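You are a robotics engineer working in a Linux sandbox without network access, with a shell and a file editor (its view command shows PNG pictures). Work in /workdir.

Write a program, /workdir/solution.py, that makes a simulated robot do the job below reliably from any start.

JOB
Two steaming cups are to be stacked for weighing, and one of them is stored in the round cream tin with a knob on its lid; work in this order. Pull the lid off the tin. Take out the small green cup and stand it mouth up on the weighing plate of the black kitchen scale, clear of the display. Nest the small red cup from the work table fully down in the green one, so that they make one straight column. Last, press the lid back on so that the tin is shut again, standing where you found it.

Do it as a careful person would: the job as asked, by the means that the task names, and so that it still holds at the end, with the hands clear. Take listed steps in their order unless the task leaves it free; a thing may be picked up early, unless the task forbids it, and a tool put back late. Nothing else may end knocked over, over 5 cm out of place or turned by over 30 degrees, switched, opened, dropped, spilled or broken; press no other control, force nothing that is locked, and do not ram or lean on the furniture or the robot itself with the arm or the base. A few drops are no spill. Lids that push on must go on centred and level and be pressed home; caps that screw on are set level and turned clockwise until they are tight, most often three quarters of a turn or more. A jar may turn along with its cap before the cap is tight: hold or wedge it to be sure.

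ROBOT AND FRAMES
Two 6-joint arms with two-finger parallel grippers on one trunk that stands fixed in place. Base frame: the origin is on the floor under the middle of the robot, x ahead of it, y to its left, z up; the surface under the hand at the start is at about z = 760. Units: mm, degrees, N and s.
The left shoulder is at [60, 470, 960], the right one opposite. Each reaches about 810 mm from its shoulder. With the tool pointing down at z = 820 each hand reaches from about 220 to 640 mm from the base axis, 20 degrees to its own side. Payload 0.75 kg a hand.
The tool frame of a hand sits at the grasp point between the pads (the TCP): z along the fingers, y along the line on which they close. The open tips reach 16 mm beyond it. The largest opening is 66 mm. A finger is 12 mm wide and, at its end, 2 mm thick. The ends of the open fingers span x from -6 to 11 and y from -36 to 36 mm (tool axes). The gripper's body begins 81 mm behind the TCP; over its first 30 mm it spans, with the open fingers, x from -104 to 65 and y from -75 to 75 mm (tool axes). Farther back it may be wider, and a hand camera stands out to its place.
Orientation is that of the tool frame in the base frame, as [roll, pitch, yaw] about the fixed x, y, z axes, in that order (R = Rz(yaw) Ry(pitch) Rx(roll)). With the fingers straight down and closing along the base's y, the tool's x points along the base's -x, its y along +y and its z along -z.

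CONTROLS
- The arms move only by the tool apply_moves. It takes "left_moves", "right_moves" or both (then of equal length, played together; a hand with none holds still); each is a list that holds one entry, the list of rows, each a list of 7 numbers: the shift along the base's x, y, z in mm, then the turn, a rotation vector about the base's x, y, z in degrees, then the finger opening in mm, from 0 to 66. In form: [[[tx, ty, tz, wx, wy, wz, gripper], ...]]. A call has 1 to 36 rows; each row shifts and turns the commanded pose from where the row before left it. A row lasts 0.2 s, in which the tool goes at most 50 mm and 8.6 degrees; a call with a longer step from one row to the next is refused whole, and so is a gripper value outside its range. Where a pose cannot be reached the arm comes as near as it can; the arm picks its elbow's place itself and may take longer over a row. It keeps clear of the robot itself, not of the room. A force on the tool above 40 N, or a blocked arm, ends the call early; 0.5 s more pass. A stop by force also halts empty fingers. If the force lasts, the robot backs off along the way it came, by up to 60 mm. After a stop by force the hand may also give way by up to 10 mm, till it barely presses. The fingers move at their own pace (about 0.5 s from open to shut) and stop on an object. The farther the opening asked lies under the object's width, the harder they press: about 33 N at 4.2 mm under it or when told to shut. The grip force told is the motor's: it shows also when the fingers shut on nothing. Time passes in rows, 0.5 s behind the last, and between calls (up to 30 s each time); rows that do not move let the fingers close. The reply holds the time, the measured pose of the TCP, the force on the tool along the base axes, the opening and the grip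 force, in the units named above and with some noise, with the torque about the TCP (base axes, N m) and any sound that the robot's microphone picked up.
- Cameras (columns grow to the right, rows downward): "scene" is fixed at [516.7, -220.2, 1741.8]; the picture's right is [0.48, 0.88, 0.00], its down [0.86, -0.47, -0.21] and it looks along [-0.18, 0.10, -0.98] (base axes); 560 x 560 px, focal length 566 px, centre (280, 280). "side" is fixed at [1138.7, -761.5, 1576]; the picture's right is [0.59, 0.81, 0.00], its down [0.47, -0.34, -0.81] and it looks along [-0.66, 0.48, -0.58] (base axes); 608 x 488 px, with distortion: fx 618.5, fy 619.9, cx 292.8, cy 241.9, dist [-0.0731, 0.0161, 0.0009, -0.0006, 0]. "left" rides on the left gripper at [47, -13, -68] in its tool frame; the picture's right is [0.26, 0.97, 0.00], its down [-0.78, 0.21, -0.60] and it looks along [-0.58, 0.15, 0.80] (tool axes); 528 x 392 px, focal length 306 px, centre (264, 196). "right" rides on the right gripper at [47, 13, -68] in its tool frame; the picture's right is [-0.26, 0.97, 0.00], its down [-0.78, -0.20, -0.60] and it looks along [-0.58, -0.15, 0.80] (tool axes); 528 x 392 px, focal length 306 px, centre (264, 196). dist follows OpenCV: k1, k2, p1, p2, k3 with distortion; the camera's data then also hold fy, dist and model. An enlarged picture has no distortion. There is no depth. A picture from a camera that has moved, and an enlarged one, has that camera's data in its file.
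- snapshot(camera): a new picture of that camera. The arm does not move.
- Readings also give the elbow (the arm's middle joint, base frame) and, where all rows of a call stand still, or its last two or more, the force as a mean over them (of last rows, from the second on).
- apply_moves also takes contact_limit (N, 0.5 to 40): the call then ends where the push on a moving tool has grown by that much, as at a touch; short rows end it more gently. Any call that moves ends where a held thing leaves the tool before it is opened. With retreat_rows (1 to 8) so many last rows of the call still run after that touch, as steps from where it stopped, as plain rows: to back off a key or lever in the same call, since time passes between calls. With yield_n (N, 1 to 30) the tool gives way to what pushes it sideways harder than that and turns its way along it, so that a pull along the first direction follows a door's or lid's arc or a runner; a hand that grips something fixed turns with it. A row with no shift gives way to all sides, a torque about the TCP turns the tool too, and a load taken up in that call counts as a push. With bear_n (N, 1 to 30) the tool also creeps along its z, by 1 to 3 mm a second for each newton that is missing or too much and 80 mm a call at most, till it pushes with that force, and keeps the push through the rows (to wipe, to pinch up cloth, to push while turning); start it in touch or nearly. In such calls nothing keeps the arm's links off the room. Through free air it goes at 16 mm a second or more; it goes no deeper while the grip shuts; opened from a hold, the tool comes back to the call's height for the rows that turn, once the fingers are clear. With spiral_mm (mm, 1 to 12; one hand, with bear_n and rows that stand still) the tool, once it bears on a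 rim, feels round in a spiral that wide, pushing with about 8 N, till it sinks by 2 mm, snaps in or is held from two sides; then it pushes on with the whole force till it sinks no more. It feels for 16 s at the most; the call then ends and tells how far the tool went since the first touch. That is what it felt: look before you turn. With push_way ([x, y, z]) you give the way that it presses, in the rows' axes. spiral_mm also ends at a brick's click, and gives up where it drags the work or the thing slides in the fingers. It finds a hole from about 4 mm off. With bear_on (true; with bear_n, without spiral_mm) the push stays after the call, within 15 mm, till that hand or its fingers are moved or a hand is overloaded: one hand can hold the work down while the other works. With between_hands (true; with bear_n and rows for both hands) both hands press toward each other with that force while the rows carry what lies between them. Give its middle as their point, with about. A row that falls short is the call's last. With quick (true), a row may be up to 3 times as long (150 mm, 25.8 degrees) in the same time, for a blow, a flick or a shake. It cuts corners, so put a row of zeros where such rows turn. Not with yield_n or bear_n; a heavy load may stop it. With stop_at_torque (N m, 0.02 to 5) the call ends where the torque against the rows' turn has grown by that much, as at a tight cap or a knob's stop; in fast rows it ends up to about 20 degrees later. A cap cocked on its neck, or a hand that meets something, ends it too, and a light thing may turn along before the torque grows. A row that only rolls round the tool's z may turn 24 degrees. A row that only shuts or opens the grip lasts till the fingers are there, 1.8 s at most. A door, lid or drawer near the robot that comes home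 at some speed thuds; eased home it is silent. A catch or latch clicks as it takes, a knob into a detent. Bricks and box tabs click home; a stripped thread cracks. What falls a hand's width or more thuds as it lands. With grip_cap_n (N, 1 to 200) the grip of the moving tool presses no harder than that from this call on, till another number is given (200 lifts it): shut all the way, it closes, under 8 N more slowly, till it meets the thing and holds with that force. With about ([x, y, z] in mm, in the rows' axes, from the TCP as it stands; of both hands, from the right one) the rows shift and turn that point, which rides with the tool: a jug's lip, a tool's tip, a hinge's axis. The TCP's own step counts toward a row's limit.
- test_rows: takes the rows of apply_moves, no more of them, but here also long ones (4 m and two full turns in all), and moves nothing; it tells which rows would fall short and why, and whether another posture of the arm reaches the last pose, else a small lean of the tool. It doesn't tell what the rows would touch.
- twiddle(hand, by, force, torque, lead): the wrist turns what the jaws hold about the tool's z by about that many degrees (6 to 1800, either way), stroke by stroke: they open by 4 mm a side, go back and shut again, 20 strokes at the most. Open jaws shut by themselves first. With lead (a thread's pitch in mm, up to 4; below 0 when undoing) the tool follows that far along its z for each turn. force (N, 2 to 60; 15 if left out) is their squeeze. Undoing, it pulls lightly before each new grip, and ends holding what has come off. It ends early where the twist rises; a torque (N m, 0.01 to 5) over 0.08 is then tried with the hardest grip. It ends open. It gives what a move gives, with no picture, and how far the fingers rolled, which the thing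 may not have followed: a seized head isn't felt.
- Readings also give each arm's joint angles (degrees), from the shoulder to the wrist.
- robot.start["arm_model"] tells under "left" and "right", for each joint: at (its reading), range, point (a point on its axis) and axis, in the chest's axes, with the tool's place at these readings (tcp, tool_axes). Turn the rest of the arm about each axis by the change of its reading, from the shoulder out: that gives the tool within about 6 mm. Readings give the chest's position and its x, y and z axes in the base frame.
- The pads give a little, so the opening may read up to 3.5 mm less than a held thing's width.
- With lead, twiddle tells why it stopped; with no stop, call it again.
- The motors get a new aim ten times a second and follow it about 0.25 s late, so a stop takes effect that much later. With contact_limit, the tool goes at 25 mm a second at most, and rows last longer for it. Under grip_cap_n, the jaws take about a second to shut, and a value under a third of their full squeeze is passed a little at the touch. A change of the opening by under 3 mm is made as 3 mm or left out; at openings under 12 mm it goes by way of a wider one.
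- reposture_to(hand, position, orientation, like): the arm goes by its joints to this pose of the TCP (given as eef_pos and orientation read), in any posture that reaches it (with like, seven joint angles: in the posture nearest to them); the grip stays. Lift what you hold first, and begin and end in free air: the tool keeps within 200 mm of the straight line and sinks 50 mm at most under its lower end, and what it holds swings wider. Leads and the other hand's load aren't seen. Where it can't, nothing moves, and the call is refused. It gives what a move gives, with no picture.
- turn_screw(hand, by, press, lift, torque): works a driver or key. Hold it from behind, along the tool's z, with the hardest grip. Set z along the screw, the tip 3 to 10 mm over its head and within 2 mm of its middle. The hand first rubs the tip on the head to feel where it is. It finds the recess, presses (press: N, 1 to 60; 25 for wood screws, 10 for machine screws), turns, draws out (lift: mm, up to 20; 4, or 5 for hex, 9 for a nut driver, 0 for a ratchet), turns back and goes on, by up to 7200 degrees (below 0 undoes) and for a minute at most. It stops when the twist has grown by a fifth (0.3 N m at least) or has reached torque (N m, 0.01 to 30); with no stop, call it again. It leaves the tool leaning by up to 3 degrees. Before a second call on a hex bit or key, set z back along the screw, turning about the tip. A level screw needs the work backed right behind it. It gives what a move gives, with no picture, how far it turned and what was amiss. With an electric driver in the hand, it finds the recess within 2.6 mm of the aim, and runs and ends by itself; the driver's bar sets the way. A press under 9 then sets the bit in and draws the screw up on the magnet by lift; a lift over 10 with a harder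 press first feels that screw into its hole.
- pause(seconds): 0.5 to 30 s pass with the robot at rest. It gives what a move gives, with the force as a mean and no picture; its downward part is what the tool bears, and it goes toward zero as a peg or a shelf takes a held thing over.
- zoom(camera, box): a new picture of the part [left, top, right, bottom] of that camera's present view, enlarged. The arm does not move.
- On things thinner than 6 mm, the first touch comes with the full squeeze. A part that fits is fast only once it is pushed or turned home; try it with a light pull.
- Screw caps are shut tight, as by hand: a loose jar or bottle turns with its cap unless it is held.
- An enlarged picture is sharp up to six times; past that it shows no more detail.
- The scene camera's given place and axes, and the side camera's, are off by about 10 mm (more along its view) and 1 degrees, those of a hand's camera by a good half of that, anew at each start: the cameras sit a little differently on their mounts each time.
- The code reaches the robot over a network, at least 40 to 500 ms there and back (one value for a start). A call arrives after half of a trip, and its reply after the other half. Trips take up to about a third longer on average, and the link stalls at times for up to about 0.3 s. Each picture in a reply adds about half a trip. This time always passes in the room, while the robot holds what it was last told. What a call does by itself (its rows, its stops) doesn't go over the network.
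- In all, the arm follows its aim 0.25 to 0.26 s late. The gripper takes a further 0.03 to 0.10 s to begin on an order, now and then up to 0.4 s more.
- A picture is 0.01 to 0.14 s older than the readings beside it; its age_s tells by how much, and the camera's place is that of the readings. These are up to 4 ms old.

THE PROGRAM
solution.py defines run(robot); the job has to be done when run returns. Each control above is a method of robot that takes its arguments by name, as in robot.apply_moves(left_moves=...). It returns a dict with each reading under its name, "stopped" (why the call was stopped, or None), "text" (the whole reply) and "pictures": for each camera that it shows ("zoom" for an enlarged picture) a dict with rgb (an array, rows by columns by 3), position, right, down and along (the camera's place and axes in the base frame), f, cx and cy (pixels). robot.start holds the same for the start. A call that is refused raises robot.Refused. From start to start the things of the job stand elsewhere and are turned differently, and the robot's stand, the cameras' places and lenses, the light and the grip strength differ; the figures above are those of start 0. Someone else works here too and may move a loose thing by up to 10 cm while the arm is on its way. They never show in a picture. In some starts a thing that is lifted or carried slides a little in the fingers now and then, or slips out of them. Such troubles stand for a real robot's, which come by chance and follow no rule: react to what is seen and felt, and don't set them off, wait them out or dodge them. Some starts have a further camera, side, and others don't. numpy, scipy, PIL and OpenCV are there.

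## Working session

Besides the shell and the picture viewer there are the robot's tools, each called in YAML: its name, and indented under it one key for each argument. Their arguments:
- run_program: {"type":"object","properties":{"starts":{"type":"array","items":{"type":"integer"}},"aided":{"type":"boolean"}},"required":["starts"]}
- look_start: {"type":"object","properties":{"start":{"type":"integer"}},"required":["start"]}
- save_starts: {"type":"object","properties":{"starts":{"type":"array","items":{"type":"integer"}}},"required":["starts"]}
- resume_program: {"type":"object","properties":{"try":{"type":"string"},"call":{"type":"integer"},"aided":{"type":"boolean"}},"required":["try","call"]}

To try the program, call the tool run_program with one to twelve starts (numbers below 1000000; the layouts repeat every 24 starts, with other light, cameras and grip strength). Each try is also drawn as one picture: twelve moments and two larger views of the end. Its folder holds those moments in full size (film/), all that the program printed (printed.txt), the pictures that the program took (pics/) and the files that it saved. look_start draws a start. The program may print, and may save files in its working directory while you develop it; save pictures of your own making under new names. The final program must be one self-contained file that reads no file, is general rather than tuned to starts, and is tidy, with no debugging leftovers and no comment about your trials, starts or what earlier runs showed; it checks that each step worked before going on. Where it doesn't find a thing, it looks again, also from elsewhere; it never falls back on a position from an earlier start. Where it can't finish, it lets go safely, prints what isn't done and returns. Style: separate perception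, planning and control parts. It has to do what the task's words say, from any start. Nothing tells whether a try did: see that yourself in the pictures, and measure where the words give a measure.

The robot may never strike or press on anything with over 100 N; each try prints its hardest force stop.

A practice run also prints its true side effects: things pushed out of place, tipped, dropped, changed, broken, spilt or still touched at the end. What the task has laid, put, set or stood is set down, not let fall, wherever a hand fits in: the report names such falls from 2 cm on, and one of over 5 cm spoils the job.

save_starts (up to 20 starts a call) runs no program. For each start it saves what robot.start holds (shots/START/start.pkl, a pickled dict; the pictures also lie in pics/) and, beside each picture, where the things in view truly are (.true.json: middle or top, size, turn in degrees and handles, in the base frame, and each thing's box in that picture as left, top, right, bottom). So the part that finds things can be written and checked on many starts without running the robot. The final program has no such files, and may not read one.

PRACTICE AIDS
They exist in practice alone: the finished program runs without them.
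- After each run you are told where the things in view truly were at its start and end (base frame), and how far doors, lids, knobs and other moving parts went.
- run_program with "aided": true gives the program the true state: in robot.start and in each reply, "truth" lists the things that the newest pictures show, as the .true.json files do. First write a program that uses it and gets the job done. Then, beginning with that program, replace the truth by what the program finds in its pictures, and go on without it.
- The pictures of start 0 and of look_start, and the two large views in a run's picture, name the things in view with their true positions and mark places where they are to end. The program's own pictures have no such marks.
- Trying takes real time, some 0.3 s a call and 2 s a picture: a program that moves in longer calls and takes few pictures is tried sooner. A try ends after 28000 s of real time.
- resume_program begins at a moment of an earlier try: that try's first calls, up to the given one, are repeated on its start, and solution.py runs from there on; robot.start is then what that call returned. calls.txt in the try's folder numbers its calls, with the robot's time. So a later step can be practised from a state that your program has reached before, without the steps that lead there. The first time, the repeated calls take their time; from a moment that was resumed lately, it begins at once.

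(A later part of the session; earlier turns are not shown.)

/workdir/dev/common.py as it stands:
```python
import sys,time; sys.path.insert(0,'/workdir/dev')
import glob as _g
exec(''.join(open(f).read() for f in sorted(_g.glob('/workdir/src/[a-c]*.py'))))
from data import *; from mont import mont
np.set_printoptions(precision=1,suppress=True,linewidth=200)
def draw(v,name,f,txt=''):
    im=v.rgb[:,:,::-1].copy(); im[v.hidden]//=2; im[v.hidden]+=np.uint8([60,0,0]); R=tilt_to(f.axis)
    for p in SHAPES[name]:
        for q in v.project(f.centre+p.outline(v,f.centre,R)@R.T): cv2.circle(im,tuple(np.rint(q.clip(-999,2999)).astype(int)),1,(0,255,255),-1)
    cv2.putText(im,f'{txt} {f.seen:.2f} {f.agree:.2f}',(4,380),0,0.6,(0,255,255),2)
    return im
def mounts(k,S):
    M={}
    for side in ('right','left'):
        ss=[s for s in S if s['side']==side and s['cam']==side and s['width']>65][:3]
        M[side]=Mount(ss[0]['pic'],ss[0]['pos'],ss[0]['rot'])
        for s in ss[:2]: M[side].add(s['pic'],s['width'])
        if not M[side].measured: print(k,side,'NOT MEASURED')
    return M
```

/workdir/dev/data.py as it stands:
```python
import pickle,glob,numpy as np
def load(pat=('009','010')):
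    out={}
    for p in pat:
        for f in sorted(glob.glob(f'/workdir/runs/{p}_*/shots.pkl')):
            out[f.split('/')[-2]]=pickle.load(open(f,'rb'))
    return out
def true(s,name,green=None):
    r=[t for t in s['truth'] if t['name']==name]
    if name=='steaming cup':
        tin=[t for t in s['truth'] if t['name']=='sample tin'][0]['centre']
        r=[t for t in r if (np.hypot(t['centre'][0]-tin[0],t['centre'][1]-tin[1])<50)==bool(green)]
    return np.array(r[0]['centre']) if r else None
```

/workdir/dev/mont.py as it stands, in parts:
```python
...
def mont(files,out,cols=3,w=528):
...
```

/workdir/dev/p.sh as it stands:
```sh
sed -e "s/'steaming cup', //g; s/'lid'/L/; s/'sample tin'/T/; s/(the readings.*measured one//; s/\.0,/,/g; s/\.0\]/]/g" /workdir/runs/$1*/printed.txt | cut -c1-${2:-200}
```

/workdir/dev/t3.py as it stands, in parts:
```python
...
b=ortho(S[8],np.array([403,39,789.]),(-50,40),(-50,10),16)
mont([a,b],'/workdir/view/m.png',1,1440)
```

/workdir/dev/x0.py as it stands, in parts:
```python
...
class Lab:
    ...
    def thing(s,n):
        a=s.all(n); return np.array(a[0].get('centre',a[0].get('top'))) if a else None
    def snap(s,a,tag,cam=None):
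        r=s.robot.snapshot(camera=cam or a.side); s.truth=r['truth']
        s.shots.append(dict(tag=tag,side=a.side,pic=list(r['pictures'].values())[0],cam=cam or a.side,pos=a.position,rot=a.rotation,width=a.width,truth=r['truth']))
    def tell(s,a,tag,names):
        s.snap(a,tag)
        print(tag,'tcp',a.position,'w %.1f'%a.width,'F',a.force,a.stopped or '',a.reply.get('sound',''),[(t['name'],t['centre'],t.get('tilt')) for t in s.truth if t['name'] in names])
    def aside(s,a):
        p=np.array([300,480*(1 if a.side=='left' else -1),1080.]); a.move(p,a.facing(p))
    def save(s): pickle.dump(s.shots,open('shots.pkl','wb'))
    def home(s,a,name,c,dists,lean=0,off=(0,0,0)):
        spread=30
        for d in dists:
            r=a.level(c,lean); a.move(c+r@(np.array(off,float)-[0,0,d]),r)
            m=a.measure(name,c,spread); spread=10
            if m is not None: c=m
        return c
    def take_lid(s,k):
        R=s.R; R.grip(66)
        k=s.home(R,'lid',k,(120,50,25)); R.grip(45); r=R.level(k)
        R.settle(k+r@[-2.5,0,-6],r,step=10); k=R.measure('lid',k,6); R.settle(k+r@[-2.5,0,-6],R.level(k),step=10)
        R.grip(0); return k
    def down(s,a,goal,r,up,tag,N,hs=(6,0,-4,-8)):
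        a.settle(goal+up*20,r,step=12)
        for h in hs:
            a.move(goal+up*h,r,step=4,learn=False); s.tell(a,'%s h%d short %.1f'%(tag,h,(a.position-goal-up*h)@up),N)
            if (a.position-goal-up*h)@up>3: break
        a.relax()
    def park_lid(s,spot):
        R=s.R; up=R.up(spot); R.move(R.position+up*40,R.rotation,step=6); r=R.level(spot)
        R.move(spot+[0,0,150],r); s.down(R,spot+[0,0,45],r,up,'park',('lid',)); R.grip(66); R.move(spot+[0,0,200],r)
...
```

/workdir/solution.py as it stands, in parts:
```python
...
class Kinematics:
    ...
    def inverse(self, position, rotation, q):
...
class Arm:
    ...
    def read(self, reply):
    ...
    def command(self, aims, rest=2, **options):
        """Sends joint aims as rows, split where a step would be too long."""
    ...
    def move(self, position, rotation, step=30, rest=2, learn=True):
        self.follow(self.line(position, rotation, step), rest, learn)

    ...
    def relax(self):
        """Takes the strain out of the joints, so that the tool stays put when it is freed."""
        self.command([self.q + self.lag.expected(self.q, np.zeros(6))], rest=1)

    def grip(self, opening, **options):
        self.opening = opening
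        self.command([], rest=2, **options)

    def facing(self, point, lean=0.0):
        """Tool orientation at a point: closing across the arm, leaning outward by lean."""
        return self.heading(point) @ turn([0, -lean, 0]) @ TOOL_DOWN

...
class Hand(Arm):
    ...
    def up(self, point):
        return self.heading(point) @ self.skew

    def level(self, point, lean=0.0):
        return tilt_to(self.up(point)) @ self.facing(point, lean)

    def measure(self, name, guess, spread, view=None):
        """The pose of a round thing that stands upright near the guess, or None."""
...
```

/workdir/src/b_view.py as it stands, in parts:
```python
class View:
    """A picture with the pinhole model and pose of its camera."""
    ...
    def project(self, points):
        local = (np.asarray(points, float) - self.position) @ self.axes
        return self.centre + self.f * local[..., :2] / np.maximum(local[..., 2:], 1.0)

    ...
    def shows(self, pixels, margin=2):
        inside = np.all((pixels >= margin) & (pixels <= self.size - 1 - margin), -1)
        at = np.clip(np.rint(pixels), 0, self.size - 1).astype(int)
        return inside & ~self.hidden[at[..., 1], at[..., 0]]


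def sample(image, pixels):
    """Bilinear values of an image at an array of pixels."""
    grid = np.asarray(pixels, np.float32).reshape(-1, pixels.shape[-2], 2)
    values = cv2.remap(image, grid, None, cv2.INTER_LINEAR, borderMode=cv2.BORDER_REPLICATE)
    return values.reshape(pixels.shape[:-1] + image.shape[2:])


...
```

```bash
cd /workdir && cat >> dev/x0.py <<'EOF'
    def rim(s,a,name,c,lean=0,depth=6,dists=(110,45),cap=12):
        a.grip(66); c=s.home(a,name,c,dists,lean)
        for k in range(4):
            r=a.level(c,lean); up=a.up(c); tip=c-r@[2.5,0,16]
            a.move(tip+up*8,r,step=12); m=a.measure(name,c,5)
            if m is not None: c=m
            e=a.rotation.T@(c+up*8-a.position)-[2.5,0,16]; print('   hover err',e)
            if abs(e[1])<0.9 and abs(e[0])<2.5: break
        r=a.rotation; tip=c-r@[2.5,0,16]
        a.move(tip-up*depth,r,step=5); m=a.measure(name,c,4)
        if m is not None: c=m
        print('   down err',a.rotation.T@(c-up*depth-a.position)-[2.5,0,16])
        s.tell(a,'around',('steaming cup','sample tin')); a.grip(45,grip_cap_n=cap); s.tell(a,'outside %.1f'%a.reply[a.side+'_grasp_force'],('steaming cup','sample tin'))
        m=a.measure(name,c,4)
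        return c if m is None else m
EOF
cat > dev/e10.py <<'EOF'
def run(robot):
    s=Lab(robot); L,R=s.L,s.R; C=('steaming cup',)
    red=s.thing('steaming cup')+[0,0,14]; pan=s.thing('kitchen scale pan')
    s.aside(L); k=s.take_lid(np.r_[s.tin0[:2],865]); off=k-np.r_[s.tin0[:2],865]
    s.park_lid(np.r_[s.tin0[:2],760]+[0,-180,0]+off*[0,0,1])
    c=s.rim(R,'green',k-[0,0,72],0,6,(170,110,60)); held=R.rotation.T@(c-R.position)
    R.move(R.position+R.up(c)*90,R.level(c),step=12); s.tell(R,'lifted',C+('sample tin',))
    need=lambda a,p: float(np.clip((np.linalg.norm((p-a.kin.shoulder)[:2])-585)/3.2,0,32))
    goal=pan+[0,0,29]+off; lean=min(need(R,goal),15); print('lean',lean); r=R.level(goal,lean); tgt=goal-r@held
    R.move(tgt+[0,0,80],r); s.down(R,tgt,r,R.up(goal),'set',C,(10,6,2,-2,-6,-10))
    R.grip(66); s.tell(R,'released',C); R.move(R.position+[0,0,60],R.rotation,step=10); s.tell(R,'away',C); R.move(R.position+[0,0,60],R.level(goal)); s.aside(R)
    A=L if need(L,goal)<31 else R
    for depth,dx,dy in ((5,0,0),(10,0,0),(6,4,4)):
        lean=max(need(A,goal),need(A,red)); print('=====',A.side,lean,depth,dx,dy)
        A.grip(66); A.move(goal+[0,0,140],A.level(goal,lean)); g=s.home(A,'green',goal,(100,45),lean)
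        A.move(g+[0,0,100],A.level(goal,lean))
        c=s.rim(A,'red',red,lean,depth); held=A.rotation.T@(c-A.position)
        A.move(A.position+A.up(c)*65,A.rotation,step=10); s.tell(A,'lifted',C)
        r=A.level(g,lean); tgt=g+A.up(g)*6-r@held+r@[dx,dy,0]
        A.move(tgt+[0,0,45],r); s.tell(A,'over',C); s.down(A,tgt,r,A.up(g),'nest',C,(10,5,0,-4,-8))
        A.grip(66); s.tell(A,'released',C); A.move(A.position+[0,0,50],A.rotation,step=10); s.tell(A,'away',C)
        c=s.rim(A,'red',g+[0,0,6],lean,3,(50,)); held=A.rotation.T@(c-A.position); A.move(A.position+[0,0,50],A.rotation,step=10); s.tell(A,'unnest',C)
        r=A.level(red,lean); A.move(red+[0,0,70],r); s.down(A,red-r@held,r,A.up(red),'back',C); A.grip(66); A.move(A.position+[0,0,100],r,step=15)
    s.save()
EOF
cat src/*.py dev/x0.py dev/e10.py > solution.py
```

```text
(no output)
```

run_program:
  starts: [4]
  aided: true

```text
start 4: the program ran to its end; ended at 261 s after 255 calls; force stops 0; side effects: none; picture: runs/015_start4/film.png
truly, at the start (base frame, mm): sample tin middle [411.0, -160.0, 800.0], turned -90.0 degrees; kitchen scale pan top [429.0, 40.0, 778.0], turned -90.0 degrees; steaming cup middle [470.0, 184.0, 775.0], turned -154.0 degrees; lid middle [411.0, -160.0, 848.0], turned -90.0 degrees; kitchen scale tare button middle [325.0, -15.0, 779.0], slid to -0.0 (shut 0.0, open 2.0); kitchen scale middle [411.0, 40.0, 769.0], turned -90.0 degrees
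truly, at the end (base frame, mm): sample tin middle [411.0, -160.0, 800.0], turned -90.0 degrees; steaming cup middle [440.0, 51.0, 793.0], turned -73.0 degrees; kitchen scale pan top [429.0, 40.0, 778.0], turned -90.0 degrees; steaming cup middle [458.0, 195.0, 775.0], turned -153.0 degrees; cup top [440.0, 51.0, 782.0], turned -73.0 degrees; kitchen scale middle [411.0, 40.0, 769.0], turned -90.0 degrees; kitchen scale tare button middle [325.0, -15.0, 779.0], slid to -0.0 (shut 0.0, open 2.0); raw noodle nest middle [367.0, 455.0, 769.0]; oil brush middle [800.0, 140.0, 766.0], turned -82.0 degrees; lid middle [407.0, -339.0, 782.0], turned -111.0 degrees; raw noodle nest middle [307.0, 513.0, 769.0]; bamboo tray middle [426.0, 549.0, 765.0], turned -57.0 degrees; mesh steaming mat middle [405.0, 556.0, 767.0], its own corners [[321.0, 707.0, 774.0], [269.0, 444.0, 774.0], [540.0, 462.0, 765.0], [544.0, 694.0, 773.0]], 100% lying open
truly, parts that move: kitchen scale tare button slides from 0 (shut) to 2 (open) mm: -0 at the start, -0 to -0 on the way, -0 at the end; dial turns from 0 (shut) to 355 (open) degrees: 0 at the start, 0 to 0 on the way, 0 at the end
 0.74
lifted tcp [475.2 180.  858.9] w 55.2 F [-2.3  1.1 -8.4]   [('steaming cup', [439.0, 46.0, 793.0], 0), ('steaming cup', [467.0, 188.0, 839.0], 0)]
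over tcp [443.8  42.6 862.4] w 55.2 F [-19.6  21.3  -2.1]   [('steaming cup', [439.0, 46.0, 793.0], 0), ('steaming cup', [438.0, 52.0, 842.0], 0)]
nest h10 short 0.1 tcp [444.   40.9 830.9] w 55.2 F [ 4.3 -5.8  5.2]   [('steaming cup', [439.0, 48.0, 793.0], 0), ('steaming cup', [438.0, 51.0, 810.0], 0)]
nest h5 short 0.6 tcp [444.6  40.6 826.4] w 55.2 F [ 4.7 -6.1  5.1]   [('steaming cup', [439.0, 50.0, 793.0], 0), ('steaming cup', [438.0, 51.0, 806.0], 0)]
nest h0 short 3.4 tcp [445.   40.  824.2] w 55.2 F [ 5.2 -6.6  8. ]   [('steaming cup', [439.0, 50.0, 792.0], 0), ('steaming cup', [439.0, 50.0, 804.0], 0)]
released tcp [445.4  39.9 824. ] w 65.8 F [ 14.4 -15.3   0.3]   [('steaming cup', [439.0, 50.0, 793.0], 0), ('steaming cup', [439.0, 50.0, 804.0], 1)]
away tcp [445.8  39.5 873.6] w 65.8 F [-2.   2.4 -8.4]   [('steaming cup', [439.0, 50.0, 793.0], 0), ('steaming cup', [439.0, 50.0, 804.0], 1)]
    measure red [0.8 4.1 4.8] [1.9 1.1] 1.00 0.90
    measure red [ 0.5  0.2 -0.1] [2.1 1.4] 1.00 0.73
   hover err [1.  0.7 2.3]
    measure red [ 0.3  0.5 -0.3] [2.  1.5] 0.96 0.72
   down err [0.4 0.7 1.3]
around tcp [446.5  40.3 829.9] w 65.8 F [ 2.4 -2.9  4.9]   [('sample tin', [411.0, -160.0, 800.0], 0), ('steaming cup', [439.0, 50.0, 793.0], 0), ('steaming cup', [439.0, 50.0, 804.0], 1)]
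outside 12.3 tcp [445.5  41.4 823.8] w 53.9 F [ 3.2 -3.8  3.3]   [('sample tin', [411.0, -160.0, 800.0], 0), ('steaming cup', [440.0, 51.0, 794.0], 3), ('steaming cup', [440.0, 52.0, 807.0], 8)]
    measure red [1.3 0.2 2.4] [ 5.1 -5.1] 0.72 0.82
unnest tcp [445.7  41.3 873.7] w 53.8 F [-2.4  2.6 -8.6]   [('steaming cup', [440.0, 51.0, 793.0], 0), ('steaming cup', [440.0, 51.0, 857.0], 8)]
back h6 short 0.5 tcp [470.1 182.5 801.3] w 53.6 F [ 4.7 -2.4  5.4]   [('steaming cup', [440.0, 51.0, 793.0], 0), ('steaming cup', [462.0, 192.0, 786.0], 13)]
back h0 short -1.8 tcp [468.3 183.6 793.1] w 53.6 F [-11.2   8.3   4.3]   [('steaming cup', [440.0, 51.0, 793.0], 0), ('steaming cup', [460.0, 193.0, 779.0], 14)]
back h-4 short 1.2 tcp [470.5 182.3 791.9] w 53.3 F [11.  -6.3  9. ]   [('steaming cup', [440.0, 51.0, 793.0], 0), ('steaming cup', [461.0, 192.0, 779.0], 15)]
back h-8 short 5.1 tcp [471.2 181.5 791.7] w 53.2 F [ 6.8 -3.6 10.7]   [('steaming cup', [440.0, 51.0, 793.0], 0), ('steaming cup', [462.0, 191.0, 779.0], 17)]
```

```bash
cd /workdir && sh dev/p.sh 015 170 | sed -n 8,85p
```

```text
    measure green [ 0.2 -5.   0.6] [-0.4  2.8] 0.89 0.93
    measure green [-0.2  1.3 -0.1] [0.4 3.2] 1.00 0.93
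    measure green [-0.   2.3 -0.3] [1.  2.8] 1.00 0.86
    measure green [ 0.3  0.8 -0.3] [0.8 2.2] 1.00 0.72
   hover err [-0.1 -1.   1.2]
    measure green [ 0.  -0.2  0.2] [0.8 2.3] 1.00 0.80
   hover err [ 0.3 -0.3  1. ]
    measure green [ 0.2  0.3 -0.2] [0.8 2.4] 1.00 0.74
   down err [-0.4  0.3  6.9]
around tcp [ 415.8 -162.2  808.9] w 64.3 F [ 0.4  1.7 15.8]   [(T, [411, -160, 800], 0), ([411, -160, 779], 0), ([470, 184, 775], 0)]
outside 12.0 tcp [ 413.8 -163.3  799.9] w 53.8 F [1.1 2.2 7.6]   [(T, [411, -160, 800], 0), ([417, -161, 782], 14), ([470, 184, 775], 0)]
    measure green [2.5 2.4 3.4] [-3.1  5.9] 0.67 0.38
lifted tcp [ 415.5 -161.   885.6] w 53.8 F [-0.5 -1.  -8.6]   [(T, [411, -160, 800], 0), ([419, -159, 869], 14), ([470, 184, 775], 0)]
lean 13.549866935739203
set h10 short -5.0 tcp [428.3  34.4 818.8] w 53.8 F [-11.7 -16.    1.8]   [([433, 41, 804], 21), ([470, 184, 775], 0)]
set h6 short -1.3 tcp [428.8  34.7 818.5] w 53.8 F [-6.6 -9.2  2.3]   [([433, 41, 804], 21), ([470, 184, 775], 0)]
set h2 short 3.2 tcp [431.1  37.8 818.8] w 53.8 F [-0.   0.   4.3]   [([436, 44, 805], 22), ([470, 184, 775], 0)]
released tcp [430.6  37.5 815.6] w 65.7 F [11.2 15.2 -1.9]   [([438, 46, 793], 0), ([470, 184, 775], 0)]
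away tcp [430.6  37.8 877.5] w 65.7 F [-1.  -1.9 -8.3]   [([438, 46, 793], 0), ([470, 184, 775], 0)]
===== left 0.0 5 0 0
    measure green [10.   0.4 -0.2] [1.8 2.2] 1.00 0.87
    measure green [ 1.4  1.3 -0.9] [1.5 1.9] 1.00 0.79
    measure red [ 6.1 -9.3 -2.2] [1.1 2. ] 1.00 0.87
    measure red [ 0.4  2.2 -1.6] [0.8 1.8] 1.00 0.80
    measure red [ 0.3  1.  -0.2] [0.9 2. ] 1.00 0.78
   hover err [-0.6  0.   0.1]
    measure red [ 0.4  0.2 -0.3] [0.5 1.8] 0.93 0.77
   down err [-0.2 -0.3  1. ]
around tcp [479.3 177.5 796.7] w 65.9 F [ 4.4 -2.3  5.2]   [(T, [411, -160, 800], 0), ([438, 46, 793], 0), ([470, 184, 775], 0)]
outside 12.2 tcp [477.7 178.5 793.7] w 54.7 F [-2.7  2.4  4. ]   [(T, [411, -160, 800], 0), ([438, 46, 793], 0), ([471, 185, 775], 0)]
    measure red [ 0.9  1.5 -0.4] [0.3 1.9] 0.74 0.78
lifted tcp [478.9 181.8 857. ] w 54.6 F [-2.3  0.8 -8.7]   [([438, 46, 793], 0), ([473, 188, 837], 0)]
over tcp [441.3  37.8 863. ] w 54.6 F [-19.4  21.9  -1.6]   [([438, 46, 793], 0), ([437, 46, 843], 1)]
nest h10 short 3.3 tcp [444.4  36.9 833.6] w 54.6 F [ 4.1 -5.   5.4]   [([438, 46, 793], 0), ([440, 45, 813], 1)]
released tcp [444.8  36.8 832.7] w 65.7 F [ 15.8 -17.6   0.6]   [([439, 46, 793], 0), ([439, 46, 804], 4)]
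away tcp [444.8  36.8 880.7] w 65.7 F [-2.4  2.6 -8.6]   [([439, 46, 793], 0), ([439, 46, 804], 4)]
    measure red [-0.1 -0.2  5.7] [-0.8  3.3] 1.00 0.86
    measure red [ 0.4  0.9 -0.8] [-1.6  4.1] 1.00 0.70
   hover err [-2.   1.  -4.3]
    measure red [-0.  -0.4  0.6] [-1.3  3.8] 1.00 0.76
   hover err [1.1 0.2 1.4]
    measure red [-0.   0.2 -0.2] [-1.7  4.2] 1.00 0.76
   down err [1.4 0.1 3.3]
around tcp [445.2  37.2 832.7] w 65.7 F [ 4.2 -5.2  5.2]   [(T, [411, -160, 800], 0), ([439, 46, 793], 0), ([439, 46, 804], 4)]
outside 12.6 tcp [445.1  37.7 830.8] w 55.4 F [ 0.2 -1.1  4.2]   [(T, [411, -160, 800], 0), ([439, 47, 792], 0), ([439, 47, 804], 3)]
    measure red [ 1.   1.4 -0.4] [-1.4  4. ] 0.81 0.71
unnest tcp [445.2  38.  880.7] w 55.4 F [-2.   1.8 -8.7]   [([439, 48, 793], 0), ([440, 47, 853], 4)]
back h6 short -0.0 tcp [470.9 182.5 809.9] w 55.4 F [-1.8  2.3  4.9]   [([439, 48, 793], 0), ([463, 190, 784], 3)]
back h0 short 0.9 tcp [471.5 181.8 804.9] w 55.4 F [ 0.2 -0.2  4.9]   [([439, 48, 793], 0), ([464, 189, 778], 3)]
back h-4 short 1.7 tcp [471.8 181.7 801.7] w 55.4 F [-2.   1.9  6.3]   [([439, 48, 793], 0), ([464, 189, 775], 3)]
back h-8 short 4.7 tcp [472.7 180.8 800.8] w 55.4 F [-6.1  5.2  8.1]   [([439, 48, 793], 0), ([465, 189, 775], 1)]
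===== left 0.0 10 0 0
    measure green [10.5  2.1  0.6] [1.7 2.6] 1.00 0.90
    measure green [ 1.5  1.1 -1.5] [1.6 2.1] 1.00 0.86
    measure red [ 1.3 -5.1 -2.2] [0.5 1.5] 1.00 0.84
    measure red [ 0.1  2.5 -1.7] [0.5 1.6] 1.00 0.78
    measure red [ 0.3  1.1 -0.1] [0.9 1.6] 1.00 0.79
   hover err [0.5 1.6 1.3]
    measure red [-0.2 -0.   0.2] [1.1 1.7] 1.00 0.70
   hover err [-0.8  0.5 -0.2]
    measure red [ 0.3  0.6 -0.4] [0.9 1.8] 0.83 0.80
   down err [-1.  -0.3  0.7]
around tcp [473.2 182.5 791.5] w 65.5 F [ 1.4 -1.8  5.1]   [(T, [411, -160, 800], 0), ([439, 48, 793], 0), ([465, 188, 775], 0)]
outside 10.3 tcp [473.1 182.8 791.1] w 53.3 F [ 0.2 -0.5  5.8]   [(T, [411, -160, 800], 0), ([439, 48, 793], 0), ([466, 190, 775], 0)]
    measure red [ 0.9  1.6 -0.4] [0.6 2. ] 0.71 0.70
lifted tcp [474.3 183.2 855.5] w 53.3 F [-1.8  0.7 -8.7]   [([439, 48, 793], 0), ([467, 190, 839], 0)]
over tcp [443.1  40.1 859.1] w 53.2 F [-19.2  21.4  -1.4]   [([439, 48, 793], 0), ([437, 49, 842], 0)]
nest h10 short 1.0 tcp [444.1  38.4 828.9] w 53.2 F [ 4.1 -5.5  5.5]   [([439, 48, 793], 0), ([439, 47, 811], 0)]
nest h5 short 1.2 tcp [444.6  37.9 824.1] w 53.2 F [  9.6 -11.3   8.2]   [([439, 48, 793], 0), ([439, 47, 807], 1)]
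nest h0 short 5.8 tcp [445.9  37.  823.7] w 53.2 F [ 14.4 -16.6  14.2]   [([440, 47, 793], 1), ([440, 46, 806], 1)]
released tcp [446.4  36.3 823.8] w 65.9 F [ 14.3 -15.7   1.1]   [([440, 46, 793], 0), ([440, 46, 804], 4)]
away tcp [446.8  36.2 873. ] w 65.9 F [-1.6  2.9 -8.6]   [([440, 46, 793], 0), ([440, 46, 804], 4)]
    measure red [ 1.1 -0.9  5.2] [-0.4  5.1] 1.00 0.89
    measure red [ 0.1  0.3 -0. ] [-0.5  5.7] 1.00 0.81
   hover err [1.3 0.3 1.5]
    measure red [ 0.4  0.4 -0.5] [-0.9  5.7] 0.94 0.82
   down err [0.5 1.8 1.4]
around tcp [445.8  37.4 830.5] w 65.9 F [ 3.1 -2.3  5.5]   [(T, [411, -160, 800], 0), ([440, 46, 793], 0), ([440, 46, 804], 4)]
```

```bash
cd /workdir && cat > dev/e11.py <<'EOF'
def run(robot):
    s=Lab(robot); L,R=s.L,s.R
    np.set_printoptions(precision=2)
    p=np.array([480,180,900.]); r=L.facing(p)
    def show(t): print('%-8s'%t,np.round(L.position-p,1),np.round(L.q-q0,2),np.round(L.reply['left_contact_force'],0),'%.1f'%L.reply['clock'])
    for mode in ('pause','zero','relax','griprelax'):
        L.move(p+[0,0,30],r); L.move(p,r,step=6); q0=L.kin.inverse(p,r,L.q); show('moved')
        if 'relax' in mode: L.relax(); show('relaxed')
        for k in range(5):
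            if mode=='pause': L.read(robot.pause(seconds=1.0))
            elif mode=='griprelax': L.grip(50 if k%2 else 66,grip_cap_n=10)
            else: L.command([],rest=3)
            show(mode)
    for rest in (0,1,3):
        E=[]
        for k in range(10):
            L.move(p+[0,0,14],r,step=6,rest=rest); L.move(p,r,step=5,rest=rest); E.append(r.T@(L.position-p))
        print(rest,np.mean(E,0),np.std(E,0))
EOF
cat src/*.py dev/x0.py dev/e11.py > solution.py
```

```text
(no output)
```

run_program:
  starts: [4]
  aided: true

```text
start 4: the program ran to its end; ended at 133 s after 90 calls; force stops 0; side effects: none; picture: runs/016_start4/film.png
truly, at the start (base frame, mm): sample tin middle [411.0, -160.0, 800.0], turned -90.0 degrees; kitchen scale pan top [429.0, 40.0, 778.0], turned -90.0 degrees; steaming cup middle [470.0, 184.0, 775.0], turned -154.0 degrees; lid middle [411.0, -160.0, 848.0], turned -90.0 degrees; kitchen scale tare button middle [325.0, -15.0, 779.0], slid to -0.0 (shut 0.0, open 2.0); kitchen scale middle [411.0, 40.0, 769.0], turned -90.0 degrees
truly, at the end (base frame, mm): sample tin middle [411.0, -160.0, 800.0], turned -90.0 degrees; kitchen scale pan top [429.0, 40.0, 778.0], turned -90.0 degrees; steaming cup middle [470.0, 184.0, 775.0], turned -154.0 degrees; kitchen scale middle [411.0, 40.0, 769.0], turned -90.0 degrees; lid middle [411.0, -160.0, 848.0], turned -90.0 degrees; kitchen scale tare button middle [325.0, -15.0, 779.0], slid to -0.0 (shut 0.0, open 2.0); raw noodle nest middle [367.0, 455.0, 769.0]; noodle press plunger middle [490.0, 528.0, 800.0], turned -127.0 degrees; oil brush middle [800.0, 140.0, 766.0], turned -82.0 degrees; noodle press barrel middle [455.0, 555.0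, 799.0], turned -127.0 degrees; bamboo tray middle [426.0, 549.0, 765.0], turned -57.0 degrees; raw noodle nest middle [307.0, 513.0, 769.0]; mesh steaming mat middle [405.0, 556.0, 767.0], its own corners [[321.0, 707.0, 774.0], [269.0, 444.0, 774.0], [540.0, 462.0, 765.0], [544.0, 694.0, 773.0]], 100% lying open; raw noodle nest middle [401.0, 577.0, 768.0]; dish cloth middle [843.0, 389.0, 772.0], its own corners [[868.0, 441.0, 765.0], [894.0, 379.0, 762.0], [843.0, 291.0, 761.0], [753.0, 458.0, 761.0]], 43% lying open
truly, parts that move: kitchen scale tare button slides from 0 (shut) to 2 (open) mm: -0 at the start, -0 to -0 on the way, -0 at the end
moved    [-2.  -1.4 -2. ] [-0.1   0.08  0.26  0.93 -0.13 -0.5 ] [-4.  3.  2.] 4.9
pause    [-2.2 -1.4 -2.4] [-0.08  0.14  0.23  0.93 -0.07 -0.49] [-4.  3.  2.] 6.5
pause    [-2.3 -1.6 -2.6] [-0.06  0.16  0.24  0.93 -0.09 -0.46] [-4.  4.  3.] 8.1
pause    [-2.4 -1.5 -2.9] [-0.1   0.15  0.32  1.03 -0.16 -0.53] [-4.  3.  3.] 9.7
pause    [-2.7 -1.2 -3.3] [-0.11  0.15  0.39  1.03 -0.13 -0.54] [-3.  2.  2.] 11.3
pause    [-2.8 -1.2 -3.5] [-0.1   0.15  0.44  1.03 -0.18 -0.53] [-4.  3.  2.] 12.9
moved    [-0.4 -0.2  0.9] [-0.03 -0.24  0.25  0.21 -0.2  -0.26] [ 4. -2.  6.] 16.5
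zero     [-0.6 -0.1  0.4] [-0.03 -0.19  0.25  0.21 -0.16 -0.26] [ 3. -2.  5.] 17.7
zero     [-0.6 -0.1 -0.2] [-0.03 -0.16  0.31  0.21 -0.26 -0.26] [ 4. -1.  4.] 18.9
zero     [-0.8  0.  -0.6] [-0.03 -0.11  0.31  0.21 -0.2  -0.25] [ 2. -1.  4.] 20.1
zero     [-1.  -0.1 -0.9] [-0.01 -0.11  0.38  0.21 -0.26 -0.23] [ 1. -0.  4.] 21.4
zero     [-1.1 -0.1 -1.2] [ 0.   -0.11  0.44  0.21 -0.32 -0.33] [ 0. -0.  3.] 22.6
moved    [ 0.4 -0.7 -0.3] [ 0.04  0.17 -0.24  0.    0.07  0.06] [ 4. -2.  5.] 26.0
relaxed  [ 0.5 -0.9 -0.4] [ 0.01  0.14 -0.17  0.1  -0.07  0.01] [ 6. -6.  1.] 27.0
relax    [ 0.6 -0.8 -0.4] [-0.    0.15 -0.18  0.1  -0.07 -0.  ] [ 6. -4.  0.] 28.2
relax    [ 0.6 -0.7 -0.4] [-0.01  0.14 -0.16  0.1  -0.07 -0.01] [ 6. -4. -0.] 29.4
relax    [ 0.6 -0.7 -0.4] [-0.01  0.14 -0.16  0.1  -0.07 -0.01] [ 6. -4.  0.] 30.6
relax    [ 0.7 -0.6 -0.3] [-0.03  0.14 -0.18  0.1  -0.06 -0.03] [ 4. -4. -0.] 31.8
relax    [ 0.7 -0.6 -0.3] [-0.03  0.06 -0.05  0.1  -0.21 -0.03] [ 4. -3.  0.] 33.0
moved    [-0.3  0.   0.4] [-0.02 -0.07  0.05  0.1   0.02 -0.02] [ 3. -2.  5.] 36.6
relaxed  [-0.1 -0.1 -1. ] [-0.02  0.05  0.11  0.1  -0.16  0.08] [ 8. -6.  0.] 37.6
griprelax [-0.1  0.  -1. ] [-0.03  0.04  0.13  0.1  -0.17  0.07] [ 8. -6. -0.] 38.6
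griprelax [ 0.1 -0.1 -1.1] [-0.08  0.01  0.19  0.21 -0.31 -0.  ] [13. -9.  1.] 40.2
griprelax [ 0.2  0.  -1.1] [-0.09 -0.05  0.31  0.21 -0.46 -0.02] [12. -8.  2.] 41.4
griprelax [-0.5  0.4 -1. ] [-0.08 -0.08  0.34  0.21 -0.26 -0.01] [ 4. -2. -1.] 43.0
griprelax [-0.4  0.4 -0.9] [-0.09 -0.07  0.3   0.21 -0.23 -0.02] [ 4. -4. -1.] 44.2
0 [ 0.01  0.08 -0.4 ] [0.36 0.41 0.28]
1 [ 0.15 -0.02 -0.06] [0.38 0.22 0.31]
3 [ 0.33 -0.19  0.58] [0.32 0.2  0.67]
```

```bash
cd /workdir && sh dev/p.sh 016 170 | head -12
```

```text
moved    [-2.  -1.4 -2. ] [-0.1   0.08  0.26  0.93 -0.13 -0.5 ] [-4.  3.  2.] 4.9
pause    [-2.2 -1.4 -2.4] [-0.08  0.14  0.23  0.93 -0.07 -0.49] [-4.  3.  2.] 6.5
pause    [-2.3 -1.6 -2.6] [-0.06  0.16  0.24  0.93 -0.09 -0.46] [-4.  4.  3.] 8.1
pause    [-2.4 -1.5 -2.9] [-0.1   0.15  0.32  1.03 -0.16 -0.53] [-4.  3.  3.] 9.7
pause    [-2.7 -1.2 -3.3] [-0.11  0.15  0.39  1.03 -0.13 -0.54] [-3.  2.  2.] 11.3
pause    [-2.8 -1.2 -3.5] [-0.1   0.15  0.44  1.03 -0.18 -0.53] [-4.  3.  2.] 12.9
moved    [-0.4 -0.2  0.9] [-0.03 -0.24  0.25  0.21 -0.2  -0.26] [ 4. -2.  6.] 16.5
zero     [-0.6 -0.1  0.4] [-0.03 -0.19  0.25  0.21 -0.16 -0.26] [ 3. -2.  5.] 17.7
zero     [-0.6 -0.1 -0.2] [-0.03 -0.16  0.31  0.21 -0.26 -0.26] [ 4. -1.  4.] 18.9
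zero     [-0.8  0.  -0.6] [-0.03 -0.11  0.31  0.21 -0.2  -0.25] [ 2. -1.  4.] 20.1
zero     [-1.  -0.1 -0.9] [-0.01 -0.11  0.38  0.21 -0.26 -0.23] [ 1. -0.  4.] 21.4
zero     [-1.1 -0.1 -1.2] [ 0.   -0.11  0.44  0.21 -0.32 -0.33] [ 0. -0.  3.] 22.6
```

```bash
cd /workdir && cat > dev/t5.py <<'EOF'
from common import *
ims=[]
for i in range(24):
    st=pickle.load(open(f'/workdir/shots/{i}/start.pkl','rb')); v=View(st['pictures']['scene'])
    X,Y=np.meshgrid(np.arange(850,100,-2.5),np.arange(500,-800,-2.5),indexing='ij')
    px=v.project(np.dstack([X,Y,np.full(X.shape,760)])); im=sample(v.rgb[:,:,::-1].copy(),px).copy(); im[~v.shows(px)]=0
    cv2.putText(im,str(i)+('s' if 'side' in st['pictures'] else ''),(4,20),0,0.7,(0,255,255),2)
    cv2.circle(im,(int((500+470)/2.5),int((850-60)/2.5)),int(580/2.5),(0,255,255),1)
    ims.append(im)
mont(ims,'/workdir/view/m.png',4,500)
EOF
python3 dev/t5.py
```

```text
(no output)
```

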